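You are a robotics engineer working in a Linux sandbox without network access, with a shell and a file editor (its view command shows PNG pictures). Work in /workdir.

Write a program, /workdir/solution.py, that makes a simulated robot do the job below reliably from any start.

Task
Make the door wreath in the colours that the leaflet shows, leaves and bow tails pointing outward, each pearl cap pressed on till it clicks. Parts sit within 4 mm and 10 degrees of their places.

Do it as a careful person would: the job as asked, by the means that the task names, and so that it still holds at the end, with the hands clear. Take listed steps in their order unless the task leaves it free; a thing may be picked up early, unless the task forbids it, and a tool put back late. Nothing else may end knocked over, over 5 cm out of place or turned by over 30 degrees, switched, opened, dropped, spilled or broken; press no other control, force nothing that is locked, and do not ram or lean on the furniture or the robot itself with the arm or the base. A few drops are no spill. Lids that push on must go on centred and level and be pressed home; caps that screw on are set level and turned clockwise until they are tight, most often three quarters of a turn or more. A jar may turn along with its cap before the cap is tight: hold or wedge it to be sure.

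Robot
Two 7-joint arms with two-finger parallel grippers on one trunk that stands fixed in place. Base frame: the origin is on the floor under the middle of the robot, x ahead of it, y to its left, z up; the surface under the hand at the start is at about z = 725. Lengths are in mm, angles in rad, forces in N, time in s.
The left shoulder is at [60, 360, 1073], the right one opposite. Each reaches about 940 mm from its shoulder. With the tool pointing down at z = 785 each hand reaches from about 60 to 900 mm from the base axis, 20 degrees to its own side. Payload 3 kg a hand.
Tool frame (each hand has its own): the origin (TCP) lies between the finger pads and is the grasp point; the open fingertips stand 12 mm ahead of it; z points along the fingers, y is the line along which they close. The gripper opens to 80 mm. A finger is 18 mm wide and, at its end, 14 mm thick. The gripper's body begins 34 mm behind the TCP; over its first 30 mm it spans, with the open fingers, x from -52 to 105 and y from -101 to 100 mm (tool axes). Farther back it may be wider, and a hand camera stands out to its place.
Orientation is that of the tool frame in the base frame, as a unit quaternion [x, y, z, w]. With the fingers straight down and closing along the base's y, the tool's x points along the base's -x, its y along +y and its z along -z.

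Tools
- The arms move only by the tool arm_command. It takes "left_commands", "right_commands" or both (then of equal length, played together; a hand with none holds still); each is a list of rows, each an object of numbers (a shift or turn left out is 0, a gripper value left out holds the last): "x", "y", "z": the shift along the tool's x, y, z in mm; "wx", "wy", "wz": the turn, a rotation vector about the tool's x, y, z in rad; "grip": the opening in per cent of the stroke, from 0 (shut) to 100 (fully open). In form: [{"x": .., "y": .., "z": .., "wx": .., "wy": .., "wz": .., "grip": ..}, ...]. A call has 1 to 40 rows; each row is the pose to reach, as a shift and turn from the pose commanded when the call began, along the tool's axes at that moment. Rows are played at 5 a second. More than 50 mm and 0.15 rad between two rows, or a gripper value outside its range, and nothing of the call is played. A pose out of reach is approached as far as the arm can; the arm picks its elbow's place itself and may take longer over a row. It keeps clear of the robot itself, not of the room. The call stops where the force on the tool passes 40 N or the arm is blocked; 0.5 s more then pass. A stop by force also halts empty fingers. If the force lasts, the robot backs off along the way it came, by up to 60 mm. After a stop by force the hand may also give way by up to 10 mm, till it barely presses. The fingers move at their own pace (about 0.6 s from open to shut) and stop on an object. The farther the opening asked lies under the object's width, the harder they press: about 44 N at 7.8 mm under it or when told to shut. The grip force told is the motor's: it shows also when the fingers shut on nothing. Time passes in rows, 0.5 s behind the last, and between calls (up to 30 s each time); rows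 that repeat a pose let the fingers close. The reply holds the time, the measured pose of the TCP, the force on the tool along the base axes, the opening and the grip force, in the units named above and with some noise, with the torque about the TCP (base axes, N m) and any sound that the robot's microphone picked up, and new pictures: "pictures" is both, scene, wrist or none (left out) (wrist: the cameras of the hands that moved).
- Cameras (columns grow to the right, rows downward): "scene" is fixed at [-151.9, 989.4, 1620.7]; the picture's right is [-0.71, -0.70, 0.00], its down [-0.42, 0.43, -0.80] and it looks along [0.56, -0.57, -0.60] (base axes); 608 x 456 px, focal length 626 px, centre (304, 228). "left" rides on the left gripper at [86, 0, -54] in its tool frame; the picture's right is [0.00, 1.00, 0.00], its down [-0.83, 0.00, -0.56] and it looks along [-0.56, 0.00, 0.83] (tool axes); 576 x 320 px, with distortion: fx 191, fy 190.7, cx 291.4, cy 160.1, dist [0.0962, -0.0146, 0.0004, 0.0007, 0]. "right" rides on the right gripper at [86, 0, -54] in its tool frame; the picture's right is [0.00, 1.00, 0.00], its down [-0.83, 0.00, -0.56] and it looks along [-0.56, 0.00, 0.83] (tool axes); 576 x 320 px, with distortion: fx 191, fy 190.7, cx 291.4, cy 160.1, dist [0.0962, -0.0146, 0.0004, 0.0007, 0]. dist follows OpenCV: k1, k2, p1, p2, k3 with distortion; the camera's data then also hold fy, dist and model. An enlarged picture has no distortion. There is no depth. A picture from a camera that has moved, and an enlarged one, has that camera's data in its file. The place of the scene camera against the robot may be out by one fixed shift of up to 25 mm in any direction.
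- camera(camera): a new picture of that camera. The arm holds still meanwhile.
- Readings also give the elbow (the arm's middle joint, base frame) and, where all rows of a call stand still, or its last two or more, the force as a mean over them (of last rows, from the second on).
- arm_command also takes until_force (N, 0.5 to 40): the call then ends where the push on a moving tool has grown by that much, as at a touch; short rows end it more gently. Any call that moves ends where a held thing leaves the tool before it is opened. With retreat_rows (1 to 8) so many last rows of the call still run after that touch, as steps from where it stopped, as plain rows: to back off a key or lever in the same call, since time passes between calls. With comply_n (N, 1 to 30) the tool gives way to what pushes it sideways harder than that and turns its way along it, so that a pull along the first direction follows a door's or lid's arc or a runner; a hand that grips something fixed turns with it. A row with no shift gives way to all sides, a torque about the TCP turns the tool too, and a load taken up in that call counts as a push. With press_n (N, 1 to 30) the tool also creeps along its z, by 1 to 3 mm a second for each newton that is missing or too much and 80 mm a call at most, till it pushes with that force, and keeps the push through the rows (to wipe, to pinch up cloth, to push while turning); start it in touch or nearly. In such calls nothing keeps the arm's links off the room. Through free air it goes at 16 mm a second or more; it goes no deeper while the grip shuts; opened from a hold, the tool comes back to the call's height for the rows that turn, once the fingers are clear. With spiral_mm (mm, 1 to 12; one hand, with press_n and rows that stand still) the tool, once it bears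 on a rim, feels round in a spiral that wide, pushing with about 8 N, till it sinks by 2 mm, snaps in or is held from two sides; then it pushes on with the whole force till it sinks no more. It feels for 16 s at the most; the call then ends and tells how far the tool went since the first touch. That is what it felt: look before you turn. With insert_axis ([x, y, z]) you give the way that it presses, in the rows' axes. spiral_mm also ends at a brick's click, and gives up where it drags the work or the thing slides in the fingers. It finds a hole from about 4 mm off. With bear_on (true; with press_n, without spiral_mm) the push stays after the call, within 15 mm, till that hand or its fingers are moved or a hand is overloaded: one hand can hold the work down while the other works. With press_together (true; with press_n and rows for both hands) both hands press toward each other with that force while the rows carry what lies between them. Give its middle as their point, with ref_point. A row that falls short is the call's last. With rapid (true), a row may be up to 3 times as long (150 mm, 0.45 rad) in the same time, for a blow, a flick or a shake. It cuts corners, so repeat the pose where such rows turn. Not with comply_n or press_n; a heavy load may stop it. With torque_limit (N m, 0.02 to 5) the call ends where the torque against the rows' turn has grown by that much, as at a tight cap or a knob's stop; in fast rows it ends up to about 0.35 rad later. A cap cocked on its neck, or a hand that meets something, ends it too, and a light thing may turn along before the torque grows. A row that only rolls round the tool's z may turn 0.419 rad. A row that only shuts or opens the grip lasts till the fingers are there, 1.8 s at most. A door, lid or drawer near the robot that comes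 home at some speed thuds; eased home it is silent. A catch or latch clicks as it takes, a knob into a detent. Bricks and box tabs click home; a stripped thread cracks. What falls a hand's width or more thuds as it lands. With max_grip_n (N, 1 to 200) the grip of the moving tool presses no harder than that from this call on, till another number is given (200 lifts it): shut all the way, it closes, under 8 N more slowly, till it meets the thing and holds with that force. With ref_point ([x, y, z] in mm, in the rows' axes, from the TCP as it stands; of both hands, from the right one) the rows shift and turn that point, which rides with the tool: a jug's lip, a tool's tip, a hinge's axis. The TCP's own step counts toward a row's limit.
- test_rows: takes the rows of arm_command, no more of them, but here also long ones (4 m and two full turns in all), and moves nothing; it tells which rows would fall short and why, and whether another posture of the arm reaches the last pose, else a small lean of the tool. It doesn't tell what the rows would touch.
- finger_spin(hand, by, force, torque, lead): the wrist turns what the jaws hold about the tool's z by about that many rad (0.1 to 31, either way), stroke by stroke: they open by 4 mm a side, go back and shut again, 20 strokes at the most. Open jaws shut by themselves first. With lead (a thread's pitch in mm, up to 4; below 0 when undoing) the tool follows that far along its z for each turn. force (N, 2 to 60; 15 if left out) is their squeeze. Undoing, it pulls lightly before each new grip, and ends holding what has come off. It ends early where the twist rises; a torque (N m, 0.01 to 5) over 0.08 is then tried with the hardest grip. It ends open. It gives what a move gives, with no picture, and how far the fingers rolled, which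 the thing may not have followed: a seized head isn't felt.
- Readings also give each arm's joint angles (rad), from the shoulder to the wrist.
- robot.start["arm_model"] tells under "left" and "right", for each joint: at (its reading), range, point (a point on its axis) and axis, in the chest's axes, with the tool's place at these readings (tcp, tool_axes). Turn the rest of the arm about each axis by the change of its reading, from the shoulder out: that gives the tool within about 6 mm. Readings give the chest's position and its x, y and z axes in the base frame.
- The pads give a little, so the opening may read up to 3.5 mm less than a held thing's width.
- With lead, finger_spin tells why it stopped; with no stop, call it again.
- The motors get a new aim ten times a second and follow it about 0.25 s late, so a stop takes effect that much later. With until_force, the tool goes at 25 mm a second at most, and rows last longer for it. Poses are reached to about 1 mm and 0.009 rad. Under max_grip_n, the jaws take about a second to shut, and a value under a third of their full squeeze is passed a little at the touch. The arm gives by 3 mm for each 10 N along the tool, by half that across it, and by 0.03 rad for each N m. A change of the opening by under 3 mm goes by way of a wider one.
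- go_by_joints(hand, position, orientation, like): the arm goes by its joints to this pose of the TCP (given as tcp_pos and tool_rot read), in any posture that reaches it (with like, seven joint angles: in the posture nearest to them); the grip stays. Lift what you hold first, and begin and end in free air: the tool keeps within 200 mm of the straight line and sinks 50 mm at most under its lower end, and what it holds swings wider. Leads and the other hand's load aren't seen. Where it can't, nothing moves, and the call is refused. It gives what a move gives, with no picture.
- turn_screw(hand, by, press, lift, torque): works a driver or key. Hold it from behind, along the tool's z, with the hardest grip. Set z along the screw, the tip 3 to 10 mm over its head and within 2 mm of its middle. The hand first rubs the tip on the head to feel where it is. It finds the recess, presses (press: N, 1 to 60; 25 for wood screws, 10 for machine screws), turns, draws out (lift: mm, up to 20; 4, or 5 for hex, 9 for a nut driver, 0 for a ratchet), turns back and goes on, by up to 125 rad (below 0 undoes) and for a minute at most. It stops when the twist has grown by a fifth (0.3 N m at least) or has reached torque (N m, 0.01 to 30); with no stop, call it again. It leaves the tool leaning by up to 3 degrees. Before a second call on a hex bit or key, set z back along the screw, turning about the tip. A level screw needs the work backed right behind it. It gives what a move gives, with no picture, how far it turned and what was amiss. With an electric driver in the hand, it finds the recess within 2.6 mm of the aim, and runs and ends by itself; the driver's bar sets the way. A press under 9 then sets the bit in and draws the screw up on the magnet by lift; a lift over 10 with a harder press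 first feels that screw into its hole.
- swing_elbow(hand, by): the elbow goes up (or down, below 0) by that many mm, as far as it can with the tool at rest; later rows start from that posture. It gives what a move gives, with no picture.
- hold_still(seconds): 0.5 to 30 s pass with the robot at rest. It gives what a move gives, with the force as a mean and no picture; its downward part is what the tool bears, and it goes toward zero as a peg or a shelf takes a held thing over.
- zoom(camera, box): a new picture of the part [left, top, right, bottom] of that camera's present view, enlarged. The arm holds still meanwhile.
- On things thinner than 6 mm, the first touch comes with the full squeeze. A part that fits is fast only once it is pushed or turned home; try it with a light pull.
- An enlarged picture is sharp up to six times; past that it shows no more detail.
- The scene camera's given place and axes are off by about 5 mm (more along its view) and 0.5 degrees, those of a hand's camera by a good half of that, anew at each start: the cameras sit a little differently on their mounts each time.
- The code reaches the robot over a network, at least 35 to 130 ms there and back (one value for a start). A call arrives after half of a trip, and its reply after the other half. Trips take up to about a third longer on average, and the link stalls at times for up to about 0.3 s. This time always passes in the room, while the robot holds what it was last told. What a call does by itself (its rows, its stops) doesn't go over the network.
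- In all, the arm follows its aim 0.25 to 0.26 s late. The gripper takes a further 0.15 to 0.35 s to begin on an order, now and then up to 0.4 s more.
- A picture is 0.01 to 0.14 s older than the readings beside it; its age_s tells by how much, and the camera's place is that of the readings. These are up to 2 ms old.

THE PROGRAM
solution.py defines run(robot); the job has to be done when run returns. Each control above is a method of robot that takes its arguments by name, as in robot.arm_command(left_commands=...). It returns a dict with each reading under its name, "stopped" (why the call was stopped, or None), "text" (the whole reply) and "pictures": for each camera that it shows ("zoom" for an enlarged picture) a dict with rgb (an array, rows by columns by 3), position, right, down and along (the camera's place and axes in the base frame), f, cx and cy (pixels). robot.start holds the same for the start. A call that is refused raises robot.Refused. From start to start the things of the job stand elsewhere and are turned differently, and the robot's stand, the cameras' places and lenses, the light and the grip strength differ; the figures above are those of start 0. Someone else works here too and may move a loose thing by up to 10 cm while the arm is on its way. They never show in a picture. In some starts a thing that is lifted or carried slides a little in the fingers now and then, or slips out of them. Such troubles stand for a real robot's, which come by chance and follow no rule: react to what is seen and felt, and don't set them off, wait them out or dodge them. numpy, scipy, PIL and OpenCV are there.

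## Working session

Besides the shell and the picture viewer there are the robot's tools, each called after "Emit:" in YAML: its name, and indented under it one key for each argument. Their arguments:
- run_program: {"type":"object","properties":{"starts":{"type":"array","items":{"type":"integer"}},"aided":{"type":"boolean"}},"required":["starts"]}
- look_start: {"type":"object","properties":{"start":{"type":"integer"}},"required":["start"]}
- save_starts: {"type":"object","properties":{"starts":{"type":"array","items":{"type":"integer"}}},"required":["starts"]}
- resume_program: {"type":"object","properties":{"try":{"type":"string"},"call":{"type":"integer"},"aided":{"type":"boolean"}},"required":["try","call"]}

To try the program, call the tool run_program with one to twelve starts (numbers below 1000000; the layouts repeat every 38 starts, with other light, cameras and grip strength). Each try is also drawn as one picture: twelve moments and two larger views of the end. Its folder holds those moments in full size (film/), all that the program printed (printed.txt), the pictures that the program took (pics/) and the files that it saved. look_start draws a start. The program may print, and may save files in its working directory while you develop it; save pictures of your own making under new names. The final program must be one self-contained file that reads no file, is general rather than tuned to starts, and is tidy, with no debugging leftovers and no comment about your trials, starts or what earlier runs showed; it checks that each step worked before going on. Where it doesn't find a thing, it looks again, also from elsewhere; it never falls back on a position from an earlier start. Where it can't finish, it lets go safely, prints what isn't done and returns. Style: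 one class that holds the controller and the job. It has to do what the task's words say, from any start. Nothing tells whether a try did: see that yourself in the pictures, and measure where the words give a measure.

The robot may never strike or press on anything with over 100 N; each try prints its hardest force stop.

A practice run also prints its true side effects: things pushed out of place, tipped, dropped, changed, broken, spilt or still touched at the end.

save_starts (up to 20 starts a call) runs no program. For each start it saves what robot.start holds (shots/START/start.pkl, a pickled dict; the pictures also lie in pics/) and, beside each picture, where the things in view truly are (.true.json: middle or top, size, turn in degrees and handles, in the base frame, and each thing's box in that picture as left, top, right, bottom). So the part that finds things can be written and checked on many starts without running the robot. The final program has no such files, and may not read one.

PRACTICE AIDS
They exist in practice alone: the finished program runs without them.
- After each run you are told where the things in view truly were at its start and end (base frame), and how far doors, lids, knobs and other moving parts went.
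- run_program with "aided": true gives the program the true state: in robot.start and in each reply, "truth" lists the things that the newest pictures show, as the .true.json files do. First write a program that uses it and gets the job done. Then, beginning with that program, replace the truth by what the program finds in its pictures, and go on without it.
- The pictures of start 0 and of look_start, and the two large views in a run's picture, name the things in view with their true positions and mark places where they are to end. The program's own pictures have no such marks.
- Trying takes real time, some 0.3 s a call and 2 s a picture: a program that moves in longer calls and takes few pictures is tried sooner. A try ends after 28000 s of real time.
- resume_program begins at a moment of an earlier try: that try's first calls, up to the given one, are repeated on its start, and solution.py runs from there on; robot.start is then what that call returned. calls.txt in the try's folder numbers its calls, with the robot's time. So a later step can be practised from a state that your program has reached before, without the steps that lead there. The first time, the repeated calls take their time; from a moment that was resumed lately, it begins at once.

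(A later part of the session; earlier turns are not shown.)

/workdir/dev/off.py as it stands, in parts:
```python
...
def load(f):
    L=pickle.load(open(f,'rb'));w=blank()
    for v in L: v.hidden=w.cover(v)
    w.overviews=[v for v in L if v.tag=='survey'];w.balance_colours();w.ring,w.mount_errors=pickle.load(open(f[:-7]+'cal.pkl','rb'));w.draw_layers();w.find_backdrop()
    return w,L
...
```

Emit:
run_program:
  starts: [311,312,313,314,315,316,317,318,319,320,321]

```text
start 311: the program ran to its end; ended at 1031 s after 622 calls; force stops 0; side effects: none; picture: runs/034_start311/film.png
truly, at the start (base frame, mm): wreath ring middle [648.0, 136.0, 741.0], turned -92.0 degrees; pink blossom middle [581.0, 415.0, 741.0], turned 23.0 degrees; leaf sprig middle [864.0, -188.0, 733.0], turned 63.0 degrees; yellow blossom middle [444.0, 614.0, 733.0], turned 156.0 degrees; leaf sprig middle [615.0, -218.0, 741.0], turned 139.0 degrees; purple blossom middle [673.0, 311.0, 741.0], turned 161.0 degrees; leaf sprig middle [536.0, -266.0, 740.0], turned 54.0 degrees; purple blossom middle [724.0, 397.0, 741.0], turned -15.0 degrees; leaf sprig middle [744.0, -385.0, 733.0], turned -103.0 degrees; yellow blossom middle [703.0, 624.0, 733.0], turned 38.0 degrees; leaf sprig middle [771.0, -26.0, 733.0], turned 97.0 degrees; pink blossom middle [828.0, 406.0, 733.0], turned -95.0 degrees; leaf sprig middle [391.0, -68.0, 733.0], turned 128.0 degrees; ribbon bow middle [525.0, -181.0, 748.0], turned -113.0 degrees; pearl cap middle [647.0, 396.0, 742.0], turned -92.0 degrees; pearl cap middle [664.0, 694.0, 734.0], turned -93.0 degrees
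truly, at the end (base frame, mm): wreath ring middle [646.0, 141.0, 741.0], turned -92.0 degrees; pink blossom middle [573.0, 222.0, 747.0], turned 7.0 degrees; leaf sprig middle [528.0, 196.0, 752.0], turned 63.0 degrees; yellow blossom middle [652.0, 44.0, 747.0], turned 41.0 degrees; leaf sprig middle [603.0, 27.0, 752.0], turned 165.0 degrees; purple blossom middle [724.0, 182.0, 747.0], turned 144.0 degrees; leaf sprig middle [610.0, 258.0, 752.0], turned 11.0 degrees; purple blossom middle [722.0, 96.0, 747.0], turned -28.0 degrees; leaf sprig middle [709.0, 232.0, 752.0], turned -40.0 degrees; yellow blossom middle [658.0, 239.0, 747.0], turned 16.0 degrees; leaf sprig middle [524.0, 94.0, 752.0], turned 114.0 degrees; pink blossom middle [568.0, 65.0, 747.0], turned -131.0 degrees; leaf sprig middle [704.0, 47.0, 752.0], turned -143.0 degrees; ribbon bow middle [516.0, 145.0, 754.0], turned -92.0 degrees; pearl cap middle [724.0, 182.0, 759.0], turned -109.0 degrees; pearl cap middle [722.0, 96.0, 759.0], turned -109.0 degrees
The wreath is done.

start 312: the program ran to its end; ended at 1034 s after 651 calls; force stops 0; side effects: none; picture: runs/034_start312/film.png
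truly, at the start (base frame, mm): wreath ring middle [642.0, 97.0, 741.0], turned -88.0 degrees; pink blossom middle [760.0, 598.0, 733.0], turned -132.0 degrees; leaf sprig middle [875.0, -308.0, 733.0], turned -138.0 degrees; yellow blossom middle [574.0, 616.0, 733.0], turned -153.0 degrees; leaf sprig middle [854.0, -400.0, 733.0], turned 113.0 degrees; purple blossom middle [806.0, 402.0, 741.0], turned 156.0 degrees; leaf sprig middle [857.0, -22.0, 733.0], turned -159.0 degrees; purple blossom middle [667.0, 431.0, 741.0], turned -112.0 degrees; leaf sprig middle [785.0, -408.0, 733.0], turned 14.0 degrees; yellow blossom middle [854.0, 321.0, 733.0], turned 1.0 degrees; leaf sprig middle [718.0, -111.0, 741.0], turned 97.0 degrees; pink blossom middle [445.0, 313.0, 733.0], turned -138.0 degrees; leaf sprig middle [623.0, -65.0, 733.0], turned -2.0 degrees; ribbon bow middle [560.0, -277.0, 748.0], turned -109.0 degrees; pearl cap middle [653.0, 332.0, 742.0], turned 155.0 degrees; pearl cap middle [843.0, 498.0, 734.0], turned 85.0 degrees
truly, at the end (base frame, mm): wreath ring middle [637.0, 96.0, 741.0], turned -88.0 degrees; pink blossom middle [564.0, 16.0, 747.0], turned 174.0 degrees; leaf sprig middle [695.0, 191.0, 752.0], turned -37.0 degrees; yellow blossom middle [644.0, 194.0, 747.0], turned 139.0 degrees; leaf sprig middle [601.0, -20.0, 752.0], turned 169.0 degrees; purple blossom middle [715.0, 55.0, 747.0], turned 97.0 degrees; leaf sprig middle [700.0, 5.0, 752.0], turned -140.0 degrees; purple blossom middle [712.0, 142.0, 747.0], turned -153.0 degrees; leaf sprig middle [515.0, 144.0, 752.0], turned 66.0 degrees; yellow blossom middle [650.0, -1.0, 747.0], turned -15.0 degrees; leaf sprig middle [518.0, 41.0, 752.0], turned 117.0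 degrees; pink blossom middle [559.0, 172.0, 747.0], turned -110.0 degrees; leaf sprig middle [594.0, 210.0, 752.0], turned 15.0 degrees; ribbon bow middle [508.0, 92.0, 754.0], turned -88.0 degrees; pearl cap middle [564.0, 16.0, 759.0], turned 105.0 degrees; pearl cap middle [715.0, 55.0, 759.0], turned 94.0 degrees
The wreath is done.

start 313: the program ran to its end; ended at 1322 s after 841 calls; force stops 0; side effects: none; picture: runs/034_start313/film.png
truly, at the start (base frame, mm): wreath ring middle [657.0, 131.0, 741.0], turned -90.0 degrees; pink blossom middle [892.0, 550.0, 733.0], turned 131.0 degrees; leaf sprig middle [765.0, -56.0, 738.0], turned -64.0 degrees; yellow blossom middle [619.0, 375.0, 741.0], turned -167.0 degrees; leaf sprig middle [562.0, -302.0, 741.0], turned 135.0 degrees; purple blossom middle [822.0, 465.0, 733.0], turned -2.0 degrees; leaf sprig middle [520.0, -20.0, 740.0], turned 156.0 degrees; purple blossom middle [611.0, 457.0, 741.0], turned -12.0 degrees; leaf sprig middle [422.0, 88.0, 733.0], turned -10.0 degrees; yellow blossom middle [723.0, 322.0, 741.0], turned 117.0 degrees; leaf sprig middle [770.0, -148.0, 737.0], turned 42.0 degrees; pink blossom middle [418.0, 318.0, 733.0], turned 19.0 degrees; leaf sprig middle [548.0, -410.0, 733.0], turned -158.0 degrees; ribbon bow middle [773.0, -232.0, 748.0], turned -175.0 degrees; pearl cap middle [457.0, 381.0, 734.0], turned 117.0 degrees; pearl cap middle [559.0, 656.0, 734.0], turned 25.0 degrees
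truly, at the end (base frame, mm): wreath ring middle [655.0, 129.0, 741.0], turned -90.0 degrees; pink blossom middle [578.0, 52.0, 747.0], turned 111.0 degrees; leaf sprig middle [615.0, 245.0, 752.0], turned 13.0 degrees; yellow blossom middle [663.0, 227.0, 747.0], turned -163.0 degrees; leaf sprig middle [615.0, 14.0, 752.0], turned 167.0 degrees; purple blossom middle [731.0, 86.0, 747.0], turned -86.0 degrees; leaf sprig middle [715.0, 37.0, 752.0], turned -142.0 degrees; purple blossom middle [732.0, 173.0, 747.0], turned -35.0 degrees; leaf sprig middle [534.0, 181.0, 752.0], turned 64.0 degrees; yellow blossom middle [663.0, 32.0, 747.0], turned 103.0 degrees; leaf sprig middle [534.0, 78.0, 752.0], turned 116.0 degrees; pink blossom middle [579.0, 208.0, 747.0], turned 8.0 degrees; leaf sprig middle [715.0, 222.0, 752.0], turned -39.0 degrees; ribbon bow middle [524.0, 130.0, 752.0], turned -90.0 degrees; pearl cap middle [579.0, 52.0, 759.0], turned 87.0 degrees; pearl cap middle [731.0, 86.0, 759.0], turned -139.0 degrees
green leaf: it slipped in the fingers
white pearl: it slipped in the fingers
The wreath is done.

start 314: the program ran to its end; ended at 1138 s after 670 calls; force stops 0; side effects: none; picture: runs/034_start314/film.png
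truly, at the start (base frame, mm): wreath ring middle [493.0, 138.0, 741.0], turned 103.0 degrees; pink blossom middle [619.0, 671.0, 733.0], turned -57.0 degrees; leaf sprig middle [768.0, -73.0, 739.0], turned -99.0 degrees; yellow blossom middle [512.0, 651.0, 733.0], turned 27.0 degrees; leaf sprig middle [819.0, -144.0, 733.0], turned 131.0 degrees; purple blossom middle [765.0, 408.0, 741.0], turned 101.0 degrees; leaf sprig middle [434.0, -78.0, 733.0], turned -177.0 degrees; purple blossom middle [642.0, 415.0, 741.0], turned 117.0 degrees; leaf sprig middle [574.0, -90.0, 741.0], turned 57.0 degrees; yellow blossom middle [797.0, 208.0, 733.0], turned 89.0 degrees; leaf sprig middle [338.0, -90.0, 733.0], turned 49.0 degrees; pink blossom middle [409.0, 477.0, 733.0], turned -134.0 degrees; leaf sprig middle [761.0, 64.0, 733.0], turned 2.0 degrees; ribbon bow middle [909.0, -194.0, 740.0], turned 163.0 degrees; pearl cap middle [400.0, 410.0, 734.0], turned 162.0 degrees; pearl cap middle [615.0, 328.0, 742.0], turned 138.0 degrees
truly, at the end (base frame, mm): wreath ring middle [491.0, 139.0, 741.0], turned 103.0 degrees; pink blossom middle [583.0, 79.0, 747.0], turned -159.0 degrees; leaf sprig middle [619.0, 115.0, 752.0], turned -103.0 degrees; yellow blossom middle [461.0, 232.0, 747.0], turned -64.0 degrees; leaf sprig middle [504.0, 260.0, 752.0], turned 0.0 degrees; purple blossom middle [406.0, 164.0, 747.0], turned 47.0 degrees; leaf sprig middle [555.0, 35.0, 752.0], turned -154.0 degrees; purple blossom middle [426.0, 80.0, 747.0], turned 98.0 degrees; leaf sprig middle [411.0, 216.0, 752.0], turned 51.0 degrees; yellow blossom middle [504.0, 42.0, 747.0], turned 90.0 degrees; leaf sprig middle [453.0, 35.0, 752.0], turned 154.0 degrees;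 pink blossom middle [547.0, 231.0, 747.0], turned -116.0 degrees; leaf sprig middle [596.0, 215.0, 752.0], turned -51.0 degrees; ribbon bow middle [618.0, 167.0, 754.0], turned 102.0 degrees; pearl cap middle [547.0, 232.0, 759.0], turned 93.0 degrees; pearl cap middle [504.0, 42.0, 759.0], turned 125.0 degrees
The wreath is done.

start 315: the program ran to its end; ended at 1072 s after 621 calls; force stops 0; side effects: none; picture: runs/034_start315/film.png
truly, at the start (base frame, mm): wreath ring middle [678.0, 75.0, 741.0], turned -98.0 degrees; pink blossom middle [527.0, 440.0, 741.0], turned -20.0 degrees; leaf sprig middle [781.0, -369.0, 733.0], turned 143.0 degrees; yellow blossom middle [698.0, 597.0, 733.0], turned -147.0 degrees; leaf sprig middle [556.0, -338.0, 741.0], turned -67.0 degrees; purple blossom middle [796.0, 291.0, 735.0], turned -123.0 degrees; leaf sprig middle [573.0, -152.0, 741.0], turned -140.0 degrees; purple blossom middle [885.0, 395.0, 733.0], turned 126.0 degrees; leaf sprig middle [812.0, -219.0, 733.0], turned 87.0 degrees; yellow blossom middle [755.0, 389.0, 741.0], turned -63.0 degrees; leaf sprig middle [395.0, 30.0, 733.0], turned -53.0 degrees; pink blossom middle [418.0, 220.0, 733.0], turned 106.0 degrees; leaf sprig middle [667.0, -373.0, 737.0], turned 11.0 degrees; ribbon bow middle [660.0, -226.0, 748.0], turned 148.0 degrees; pearl cap middle [612.0, 426.0, 742.0], turned 26.0 degrees; pearl cap middle [537.0, 605.0, 734.0], turned 24.0 degrees
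truly, at the end (base frame, mm): wreath ring middle [675.0, 75.0, 741.0], turned -98.0 degrees; pink blossom middle [612.0, 164.0, 747.0], turned -60.0 degrees; leaf sprig middle [652.0, 196.0, 752.0], turned 4.0 degrees; yellow blossom middle [670.0, -22.0, 747.0], turned -145.0 degrees; leaf sprig middle [564.0, 144.0, 752.0], turned 56.0 degrees; purple blossom middle [757.0, 108.0, 747.0], turned -162.0 degrees; leaf sprig middle [721.0, -25.0, 752.0], turned -150.0 degrees; purple blossom middle [745.0, 22.0, 747.0], turned 86.0 degrees; leaf sprig middle [549.0, 43.0, 752.0], turned 107.0 degrees; yellow blossom middle [698.0, 171.0, 747.0], turned -52.0 degrees; leaf sprig middle [748.0, 159.0, 752.0], turned -47.0 degrees; pink blossom middle [588.0, 9.0, 747.0], turned 103.0 degrees; leaf sprig middle [619.0, -33.0, 752.0], turned 159.0 degrees; ribbon bow middle [547.0, 95.0, 754.0], turned -99.0 degrees; pearl cap middle [589.0, 10.0, 759.0], turned -36.0 degrees; pearl cap middle [757.0, 108.0, 759.0], turned 29.0 degrees
The wreath is done.

start 316: the program ran to its end; ended at 1008 s after 633 calls; force stops 0; side effects: none; picture: runs/034_start316/film.png
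truly, at the start (base frame, mm): wreath ring middle [671.0, 79.0, 741.0], turned -91.0 degrees; pink blossom middle [451.0, 550.0, 733.0], turned -151.0 degrees; leaf sprig middle [806.0, -134.0, 733.0], turned 17.0 degrees; yellow blossom middle [757.0, 538.0, 739.0], turned 77.0 degrees; leaf sprig middle [776.0, -219.0, 737.0], turned 89.0 degrees; purple blossom middle [790.0, 259.0, 738.0], turned 104.0 degrees; leaf sprig middle [696.0, -432.0, 733.0], turned 83.0 degrees; purple blossom middle [436.0, 458.0, 733.0], turned 159.0 degrees; leaf sprig middle [507.0, -94.0, 733.0], turned 121.0 degrees; yellow blossom middle [596.0, 410.0, 741.0], turned -159.0 degrees; leaf sprig middle [397.0, -37.0, 733.0], turned -38.0 degrees; pink blossom middle [666.0, 331.0, 741.0], turned -180.0 degrees; leaf sprig middle [737.0, -340.0, 742.0], turned 144.0 degrees; ribbon bow middle [610.0, -197.0, 748.0], turned -133.0 degrees; pearl cap middle [876.0, 356.0, 734.0], turned -42.0 degrees; pearl cap middle [783.0, 397.0, 742.0], turned -166.0 degrees
truly, at the end (base frame, mm): wreath ring middle [669.0, 78.0, 741.0], turned -90.0 degrees; pink blossom middle [592.0, 0.0, 747.0], turned 171.0 degrees; leaf sprig middle [630.0, 194.0, 752.0], turned 12.0 degrees; yellow blossom middle [678.0, -20.0, 747.0], turned -18.0 degrees; leaf sprig middle [548.0, 28.0, 752.0], turned 115.0 degrees; purple blossom middle [747.0, 121.0, 747.0], turned 86.0 degrees; leaf sprig middle [550.0, 131.0, 752.0], turned 64.0 degrees; purple blossom middle [745.0, 34.0, 747.0], turned -147.0 degrees; leaf sprig middle [628.0, -37.0, 752.0], turned 167.0 degrees; yellow blossom middle [678.0, 176.0, 747.0], turned -163.0 degrees; leaf sprig middle [730.0, 171.0, 752.0], turned -39.0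 degrees; pink blossom middle [594.0, 157.0, 747.0], turned -172.0 degrees; leaf sprig middle [729.0, -15.0, 752.0], turned -142.0 degrees; ribbon bow middle [538.0, 79.0, 752.0], turned -90.0 degrees; pearl cap middle [745.0, 34.0, 759.0], turned -35.0 degrees; pearl cap middle [746.0, 121.0, 759.0], turned -162.0 degrees
The wreath is done.

start 317: the program ran to its end; ended at 1331 s after 783 calls; force stops 0; side effects: none; picture: runs/034_start317/film.png
truly, at the start (base frame, mm): wreath ring middle [658.0, 31.0, 741.0], turned -90.0 degrees; pink blossom middle [778.0, 373.0, 741.0], turned -165.0 degrees; leaf sprig middle [444.0, -95.0, 733.0], turned 33.0 degrees; yellow blossom middle [691.0, 351.0, 741.0], turned 7.0 degrees; leaf sprig middle [767.0, -439.0, 740.0], turned 32.0 degrees; purple blossom middle [693.0, 251.0, 741.0], turned -178.0 degrees; leaf sprig middle [632.0, -259.0, 748.0], turned -90.0 degrees; purple blossom middle [368.0, 416.0, 733.0], turned -64.0 degrees; leaf sprig middle [620.0, -132.0, 740.0], turned 150.0 degrees; yellow blossom middle [460.0, 473.0, 733.0], turned -109.0 degrees; leaf sprig middle [647.0, -373.0, 741.0], turned 128.0 degrees; pink blossom middle [395.0, 123.0, 733.0], turned -74.0 degrees; leaf sprig middle [818.0, -291.0, 740.0], turned 84.0 degrees; ribbon bow middle [576.0, -268.0, 748.0], turned -77.0 degrees; pearl cap middle [364.0, 211.0, 734.0], turned 52.0 degrees; pearl cap middle [676.0, 439.0, 742.0], turned 73.0 degrees
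truly, at the end (base frame, mm): wreath ring middle [654.0, 30.0, 741.0], turned -90.0 degrees; pink blossom middle [579.0, 110.0, 747.0], turned -169.0 degrees; leaf sprig middle [534.0, 82.0, 752.0], turned 64.0 degrees; yellow blossom middle [664.0, 128.0, 747.0], turned -45.0 degrees; leaf sprig middle [615.0, 146.0, 752.0], turned 13.0 degrees; purple blossom middle [732.0, 74.0, 747.0], turned 146.0 degrees; leaf sprig middle [534.0, -20.0, 752.0], turned 115.0 degrees; purple blossom middle [731.0, -13.0, 747.0], turned -145.0 degrees; leaf sprig middle [715.0, 123.0, 752.0], turned -39.0 degrees; yellow blossom middle [663.0, -67.0, 747.0], turned 162.0 degrees; leaf sprig middle [714.0, -62.0, 752.0], turned -142.0 degrees; pink blossom middle [579.0, -47.0, 747.0], turned -69.0 degrees; leaf sprig middle [614.0, -84.0, 752.0], turned 167.0 degrees; ribbon bow middle [524.0, 31.0, 754.0], turned -90.0 degrees; pearl cap middle [731.0, -13.0, 759.0], turned 12.0 degrees; pearl cap middle [664.0, 128.0, 759.0], turned 34.0 degrees
pink blossom: it isn't where it was
The wreath is done.

start 318: the program ran to its end; ended at 1368 s after 822 calls; force stops 0; side effects: none; picture: runs/034_start318/film.png
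truly, at the start (base frame, mm): wreath ring middle [537.0, 132.0, 741.0], turned 92.0 degrees; pink blossom middle [837.0, 412.0, 733.0], turned -132.0 degrees; leaf sprig middle [739.0, 99.0, 733.0], turned 178.0 degrees; yellow blossom middle [623.0, 658.0, 733.0], turned -11.0 degrees; leaf sprig middle [686.0, -176.0, 748.0], turned -143.0 degrees; purple blossom middle [747.0, 326.0, 741.0], turned 88.0 degrees; leaf sprig middle [706.0, -392.0, 733.0], turned -166.0 degrees; purple blossom middle [771.0, 589.0, 738.0], turned -13.0 degrees; leaf sprig middle [821.0, -250.0, 733.0], turned -9.0 degrees; yellow blossom middle [650.0, 493.0, 741.0], turned -146.0 degrees; leaf sprig middle [851.0, -170.0, 733.0], turned -141.0 degrees; pink blossom middle [803.0, 250.0, 733.0], turned -2.0 degrees; leaf sprig middle [727.0, -56.0, 739.0], turned -37.0 degrees; ribbon bow middle [568.0, -234.0, 748.0], turned 29.0 degrees; pearl cap middle [469.0, 288.0, 734.0], turned 76.0 degrees; pearl cap middle [401.0, 534.0, 734.0], turned -86.0 degrees
truly, at the end (base frame, mm): wreath ring middle [457.0, 94.0, 741.0], turned 92.0 degrees; pink blossom middle [529.0, 174.0, 747.0], turned 174.0 degrees; leaf sprig middle [501.0, -20.0, 752.0], turned -165.0 degrees; yellow blossom middle [445.0, 191.0, 747.0], turned -75.0 degrees; leaf sprig middle [393.0, 184.0, 752.0], turned 41.0 degrees; purple blossom middle [382.0, 48.0, 747.0], turned 27.0 degrees; leaf sprig middle [400.0, -1.0, 752.0], turned 143.0 degrees; purple blossom middle [379.0, 134.0, 747.0], turned -23.0 degrees; leaf sprig middle [493.0, 211.0, 752.0], turned -11.0 degrees; yellow blossom middle [451.0, -4.0, 747.0], turned -161.0 degrees; leaf sprig middle [575.0, 149.0, 752.0], turned -62.0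 degrees; pink blossom middle [536.0, 19.0, 747.0], turned 10.0 degrees; leaf sprig middle [579.0, 47.0, 752.0], turned -114.0 degrees; ribbon bow middle [588.0, 98.0, 752.0], turned 92.0 degrees; pearl cap middle [445.0, 191.0, 759.0], turned 44.0 degrees; pearl cap middle [379.0, 134.0, 759.0], turned 137.0 degrees
getting ready: the ring doesn't look as expected
green leaf: the grip is 0 mm wide
The wreath is done.

start 319: the program ran to its end; ended at 1053 s after 628 calls; force stops 0; side effects: none; picture: runs/034_start319/film.png
truly, at the start (base frame, mm): wreath ring middle [603.0, 10.0, 741.0], turned -1.0 degrees; pink blossom middle [695.0, 492.0, 737.0], turned -103.0 degrees; leaf sprig middle [558.0, -383.0, 741.0], turned -172.0 degrees; yellow blossom middle [411.0, 312.0, 733.0], turned -107.0 degrees; leaf sprig middle [629.0, -312.0, 745.0], turned -4.0 degrees; purple blossom middle [851.0, 363.0, 733.0], turned 100.0 degrees; leaf sprig middle [690.0, -444.0, 734.0], turned 66.0 degrees; purple blossom middle [340.0, 450.0, 733.0], turned 55.0 degrees; leaf sprig middle [394.0, -247.0, 733.0], turned -39.0 degrees; yellow blossom middle [420.0, 151.0, 733.0], turned -148.0 degrees; leaf sprig middle [563.0, -277.0, 746.0], turned -102.0 degrees; pink blossom middle [600.0, 246.0, 741.0], turned -94.0 degrees; leaf sprig middle [866.0, -295.0, 733.0], turned -125.0 degrees; ribbon bow middle [833.0, -381.0, 740.0], turned 83.0 degrees; pearl cap middle [754.0, 171.0, 734.0], turned -109.0 degrees; pearl cap middle [464.0, 379.0, 734.0], turned -44.0 degrees
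truly, at the end (base frame, mm): wreath ring middle [602.0, 11.0, 741.0], turned -1.0 degrees; pink blossom middle [679.0, -66.0, 747.0], turned -159.0 degrees; leaf sprig middle [652.0, -110.0, 752.0], turned -155.0 degrees; yellow blossom middle [700.0, 18.0, 747.0], turned -108.0 degrees; leaf sprig middle [510.0, 72.0, 752.0], turned 51.0 degrees; purple blossom middle [646.0, 86.0, 747.0], turned 63.0 degrees; leaf sprig middle [486.0, -28.0, 752.0], turned 102.0 degrees; purple blossom middle [559.0, 88.0, 747.0], turned 55.0 degrees; leaf sprig middle [695.0, 70.0, 752.0], turned -52.0 degrees; yellow blossom middle [504.0, 20.0, 747.0], turned -134.0 degrees; leaf sprig middle [717.0, -30.0, 752.0], turned -103.0 degrees; pink blossom middle [523.0, -64.0, 747.0], turned -142.0 degrees; leaf sprig middle [549.0, -109.0, 752.0], turned 154.0 degrees; ribbon bow middle [600.0, -119.0, 754.0], turned -1.0 degrees; pearl cap middle [504.0, 20.0, 759.0], turned -165.0 degrees; pearl cap middle [523.0, -64.0, 759.0], turned -46.0 degrees
The wreath is done.

start 320: the program ran to its end; ended at 1244 s after 757 calls; force stops 0; side effects: none; picture: runs/034_start320/film.png
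truly, at the start (base frame, mm): wreath ring middle [665.0, 68.0, 741.0], turned -91.0 degrees; pink blossom middle [711.0, 428.0, 741.0], turned -19.0 degrees; leaf sprig middle [476.0, -2.0, 733.0], turned -51.0 degrees; yellow blossom middle [547.0, 334.0, 741.0], turned 33.0 degrees; leaf sprig middle [768.0, -146.0, 737.0], turned 102.0 degrees; purple blossom middle [859.0, 340.0, 733.0], turned 24.0 degrees; leaf sprig middle [503.0, -321.0, 733.0], turned 136.0 degrees; purple blossom middle [800.0, 607.0, 733.0], turned 70.0 degrees; leaf sprig middle [645.0, -176.0, 741.0], turned 90.0 degrees; yellow blossom middle [400.0, 121.0, 733.0], turned -47.0 degrees; leaf sprig middle [538.0, -110.0, 739.0], turned -39.0 degrees; pink blossom middle [640.0, 522.0, 741.0], turned 79.0 degrees; leaf sprig middle [672.0, -318.0, 741.0], turned -177.0 degrees; ribbon bow middle [742.0, -235.0, 748.0], turned -155.0 degrees; pearl cap middle [791.0, 320.0, 734.0], turned 71.0 degrees; pearl cap middle [465.0, 128.0, 734.0], turned 5.0 degrees
truly, at the end (base frame, mm): wreath ring middle [670.0, 72.0, 741.0], turned -89.0 degrees; pink blossom middle [595.0, -6.0, 747.0], turned -75.0 degrees; leaf sprig middle [729.0, 166.0, 752.0], turned -38.0 degrees; yellow blossom middle [677.0, 170.0, 747.0], turned 18.0 degrees; leaf sprig middle [550.0, 19.0, 752.0], turned 116.0 degrees; purple blossom middle [747.0, 31.0, 747.0], turned 35.0 degrees; leaf sprig middle [731.0, -19.0, 752.0], turned -141.0 degrees; purple blossom middle [746.0, 117.0, 747.0], turned 27.0 degrees; leaf sprig middle [549.0, 122.0, 752.0], turned 65.0 degrees; yellow blossom middle [680.0, -25.0, 747.0], turned -77.0 degrees; leaf sprig middle [629.0, 188.0, 752.0], turned 14.0 degrees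; pink blossom middle [593.0, 150.0, 747.0], turned 9.0 degrees; leaf sprig middle [632.0, -43.0, 752.0], turned 168.0 degrees; ribbon bow middle [540.0, 71.0, 754.0], turned -90.0 degrees; pearl cap middle [746.0, 117.0, 759.0], turned 38.0 degrees; pearl cap middle [677.0, 170.0, 759.0], turned 3.0 degrees
green leaf: it slipped in the fingers
white pearl: it slipped in the fingers
The wreath is done.

start 321: the program ran to its end; ended at 1232 s after 748 calls; force stops 0; side effects: none; picture: runs/034_start321/film.png
truly, at the start (base frame, mm): wreath ring middle [627.0, 137.0, 741.0], turned -92.0 degrees; pink blossom middle [411.0, 366.0, 733.0], turned -86.0 degrees; leaf sprig middle [663.0, -75.0, 746.0], turned 20.0 degrees; yellow blossom middle [573.0, 324.0, 741.0], turned -19.0 degrees; leaf sprig middle [663.0, -418.0, 733.0], turned 118.0 degrees; purple blossom middle [864.0, 391.0, 733.0], turned -38.0 degrees; leaf sprig middle [888.0, -248.0, 733.0], turned -79.0 degrees; purple blossom middle [627.0, 511.0, 741.0], turned 78.0 degrees; leaf sprig middle [654.0, -198.0, 741.0], turned 65.0 degrees; yellow blossom middle [785.0, 498.0, 738.0], turned -147.0 degrees; leaf sprig middle [560.0, -43.0, 741.0], turned 94.0 degrees; pink blossom middle [683.0, 345.0, 741.0], turned 169.0 degrees; leaf sprig middle [532.0, -335.0, 733.0], turned 136.0 degrees; ribbon bow middle [764.0, -384.0, 740.0], turned -59.0 degrees; pearl cap middle [620.0, 594.0, 734.0], turned 28.0 degrees; pearl cap middle [682.0, 668.0, 734.0], turned 144.0 degrees
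truly, at the end (base frame, mm): wreath ring middle [625.0, 137.0, 741.0], turned -92.0 degrees; pink blossom middle [552.0, 218.0, 747.0], turned -55.0 degrees; leaf sprig middle [507.0, 193.0, 752.0], turned 63.0 degrees; yellow blossom middle [637.0, 235.0, 747.0], turned -45.0 degrees; leaf sprig middle [589.0, 255.0, 752.0], turned 11.0 degrees; purple blossom middle [700.0, 92.0, 747.0], turned -87.0 degrees; leaf sprig middle [689.0, 228.0, 752.0], turned -40.0 degrees; purple blossom middle [704.0, 179.0, 747.0], turned 84.0 degrees; leaf sprig middle [582.0, 24.0, 752.0], turned 165.0 degrees; yellow blossom middle [631.0, 40.0, 747.0], turned -138.0 degrees; leaf sprig middle [503.0, 91.0, 752.0], turned 114.0 degrees; pink blossom middle [547.0, 62.0, 747.0], turned 110.0 degrees; leaf sprig middle [683.0, 44.0, 752.0], turned -143.0 degrees; ribbon bow middle [496.0, 142.0, 754.0], turned -92.0 degrees; pearl cap middle [552.0, 218.0, 759.0], turned 24.0 degrees; pearl cap middle [700.0, 92.0, 759.0], turned 97.0 degrees
green leaf: it slipped in the fingers
white pearl: it doesn't seem to be home
The wreath is done.
```

```bash
cd /workdir; cmp solution.py dev/sol034.py && echo same; ls runs/034_start318; cat runs/034_start318/printed.txt; head -70 runs/034_start318/calls.txt | cut -c1-160; ls runs/034_start318/film
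```

```text
same
calls.txt
film
film.png
pics
printed.txt
solution.py
getting ready: the ring doesn't look as expected
green leaf: the grip is 0 mm wide
The wreath is done.
1 1.8 s go_by_joints
2 3.9 s go_by_joints
3 4.9 s hold_still
4 5.0 s camera
5 7.5 s go_by_joints
6 8.5 s hold_still
7 8.6 s camera
8 10.7 s go_by_joints
9 11.7 s hold_still
10 11.8 s camera
11 13.9 s go_by_joints
12 14.9 s hold_still
13 15.0 s camera
14 17.8 s go_by_joints
15 18.9 s hold_still
16 18.9 s camera
17 20.7 s go_by_joints
18 21.8 s hold_still
19 21.8 s camera
20 23.7 s go_by_joints
21 24.8 s hold_still
22 24.9 s camera
23 26.7 s go_by_joints
24 27.8 s hold_still
25 27.8 s camera
26 29.9 s go_by_joints
27 31.0 s hold_still
28 31.1 s camera
29 34.1 s go_by_joints
30 35.5 s go_by_joints
31 37.6 s go_by_joints
32 38.7 s hold_still
33 38.7 s camera
34 40.4 s go_by_joints
35 41.5 s hold_still
36 41.5 s camera
37 43.7 s go_by_joints
38 44.7 s hold_still
39 44.8 s camera
40 46.1 s go_by_joints
41 47.1 s hold_still
42 47.2 s camera
43 49.2 s go_by_joints
44 50.3 s hold_still
45 50.3 s camera
46 52.1 s go_by_joints
47 53.1 s hold_still
48 53.2 s camera
49 60.5 s go_by_joints
50 61.5 s hold_still
51 61.6 s zoom
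52 65.3 s go_by_joints
53 66.4 s hold_still
54 66.5 s zoom
55 69.7 s go_by_joints
56 70.7 s hold_still
57 70.8 s zoom
58 75.3 s go_by_joints
59 76.4 s hold_still
60 76.5 s zoom
61 79.8 s go_by_joints
62 80.9 s hold_still
63 81.0 s zoom
64 83.2 s go_by_joints
65 84.3 s hold_still
66 84.3 s zoom
67 89.4 s go_by_joints
68 90.5 s hold_still
69 90.5 s zoom
70 93.8 s go_by_joints
00_0s.png
01_47s.png
02_89s.png
03_147s.png
04_230s.png
05_320s.png
06_497s.png
07_652s.png
08_804s.png
09_995s.png
10_1163s.png
11_1368s.png
```

View /workdir/runs/034_start318/film.png

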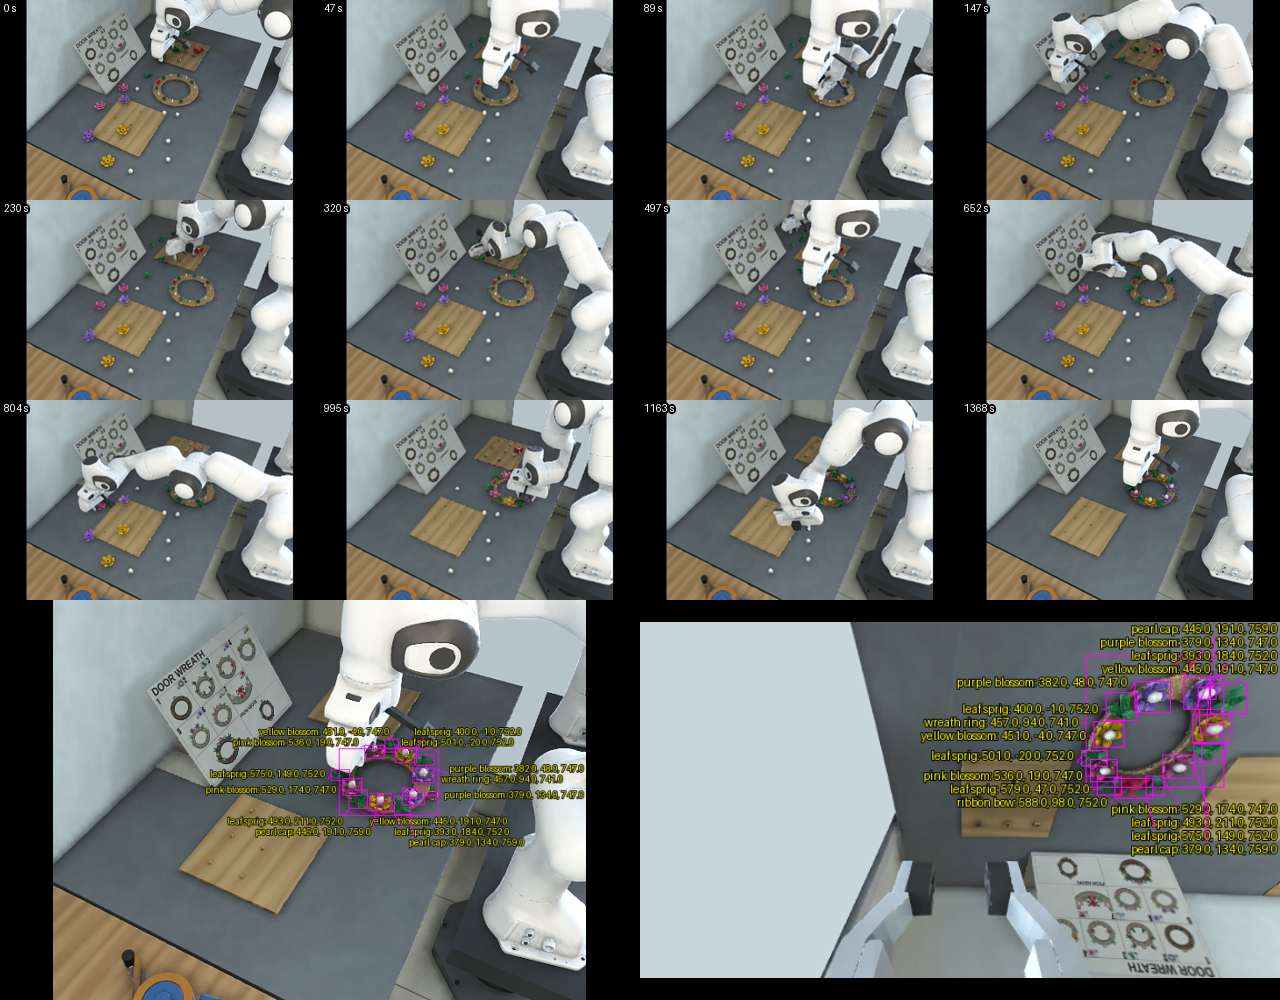

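```bash
cd /workdir; ls runs/034_start318/pics | head -70 | tr '\n' ' '; ls runs/034_start318/pics | wc -l; cat dev/mont.py; python - <<'E'
import json,glob
for f in sorted(glob.glob('/workdir/runs/034_start318/pics/*zoom.json'))[:14]:
    d=json.load(open(f));print(f[-13:],{k:d[k] for k in d if k in('position','along')})
E
```

```text
000_left.json 000_left.png 000_right.json 000_right.png 000_scene.json 000_scene.png 004_left.json 004_left.png 008_left.json 008_left.png 012_left.json 012_left.png 015_left.json 015_left.png 019_left.json 019_left.png 022_left.json 022_left.png 026_left.json 026_left.png 029_left.json 029_left.png 033_left.json 033_left.png 039_right.json 039_right.png 043_right.json 043_right.png 046_right.json 046_right.png 050_right.json 050_right.png 053_right.json 053_right.png 057_right.json 057_right.png 061_zoom.json 061_zoom.png 065_zoom.json 065_zoom.png 068_zoom.json 068_zoom.png 072_zoom.json 072_zoom.png 076_zoom.json 076_zoom.png 079_zoom.json 079_zoom.png 083_zoom.json 083_zoom.png 088_zoom.json 088_zoom.png 092_zoom.json 092_zoom.png 096_zoom.json 096_zoom.png 099_zoom.json 099_zoom.png 103_zoom.json 103_zoom.png 107_zoom.json 107_zoom.png 111_zoom.json 111_zoom.png 115_left.json 115_left.png 119_left.json 119_left.png 122_left.json 122_left.png 392
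import sys
from PIL import Image
def mont(files,out,cols,scale=1):
    ims=[Image.open(f).convert('RGB') for f in files]
    ims=[i.resize((int(i.width*scale),int(i.height*scale)),Image.LANCZOS) for i in ims]
    w=max(i.width for i in ims);h=max(i.height for i in ims)
    rows=(len(ims)+cols-1)//cols
    M=Image.new('RGB',(w*cols,h*rows))
    for k,i in enumerate(ims): M.paste(i,((k%cols)*w,(k//cols)*h))
    M.save(out)
if __name__=='__main__':
    mont(sys.argv[4:],sys.argv[1],int(sys.argv[2]),float(sys.argv[3]))
061_zoom.json {'position': [557.6, 105.5, 923.6], 'along': [-0.144, 0.5411, -0.8285]}
065_zoom.json {'position': [377.6, 175.6, 959.3], 'along': [0.5457, -0.1432, -0.8257]}
068_zoom.json {'position': [498.3, -5.2, 852.2], 'along': [0.2852, 0.6832, -0.6723]}
072_zoom.json {'position': [678.8, 256.5, 959.2], 'along': [-0.3961, -0.3984, -0.8273]}
076_zoom.json {'position': [482.7, 37.2, 868.6], 'along': [-0.2375, -0.2247, -0.945]}
079_zoom.json {'position': [653.0, 2.2, 840.3], 'along': [-0.5215, 0.2148, -0.8258]}
083_zoom.json {'position': [376.1, 193.5, 839.2], 'along': [0.6844, 0.0976, -0.7225]}
088_zoom.json {'position': [539.2, 135.8, 925.1], 'along': [0.2259, -0.1044, -0.9685]}
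092_zoom.json {'position': [714.2, 54.5, 959.5], 'along': [-0.5123, 0.2372, -0.8254]}
096_zoom.json {'position': [544.3, 5.8, 875.6], 'along': [-0.0167, 0.6278, -0.7782]}
099_zoom.json {'position': [356.0, 49.6, 929.2], 'along': [0.6447, 0.2418, -0.7252]}
103_zoom.json {'position': [478.6, 188.9, 869.0], 'along': [0.192, 0.5313, -0.8252]}
107_zoom.json {'position': [639.8, 255.7, 844.1], 'along': [-0.6512, -0.3333, -0.6818]}
111_zoom.json {'position': [385.8, 27.2, 840.7], 'along': [0.6788, 0.1157, -0.7251]}
```

```bash
cd /workdir; for s in 311 313 317 320 321; do ls runs/034_start$s/pics | tail -8 | tr '\n' ' '; echo; done
```

```text
666_zoom.json 666_zoom.png 669_zoom.json 669_zoom.png 672_zoom.json 672_zoom.png 675_zoom.json 675_zoom.png 
891_zoom.json 891_zoom.png 894_zoom.json 894_zoom.png 897_zoom.json 897_zoom.png 900_zoom.json 900_zoom.png 
830_zoom.json 830_zoom.png 833_zoom.json 833_zoom.png 836_zoom.json 836_zoom.png 841_zoom.json 841_zoom.png 
804_zoom.json 804_zoom.png 807_zoom.json 807_zoom.png 811_zoom.json 811_zoom.png 814_zoom.json 814_zoom.png 
797_zoom.json 797_zoom.png 800_zoom.json 800_zoom.png 803_zoom.json 803_zoom.png 806_zoom.json 806_zoom.png 
```

```bash
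cd /workdir; python dev/mont.py dev/m1.png 4 0.6 $(ls runs/034_start318/pics/*zoom.png | head -14) ; F=""; for s in 311 312 313 314 315 316 317 318 319 320 321; do F="$F $(ls runs/034_start$s/pics/*zoom.png | tail -5 | tr '\n' ' ')"; done; set -- $F; python dev/mont.py dev/m2.png 5 0.6 ${@:1:30}; python dev/mont.py dev/m3.png 5 0.6 ${@:31:25}
```

```text
(no output)
```

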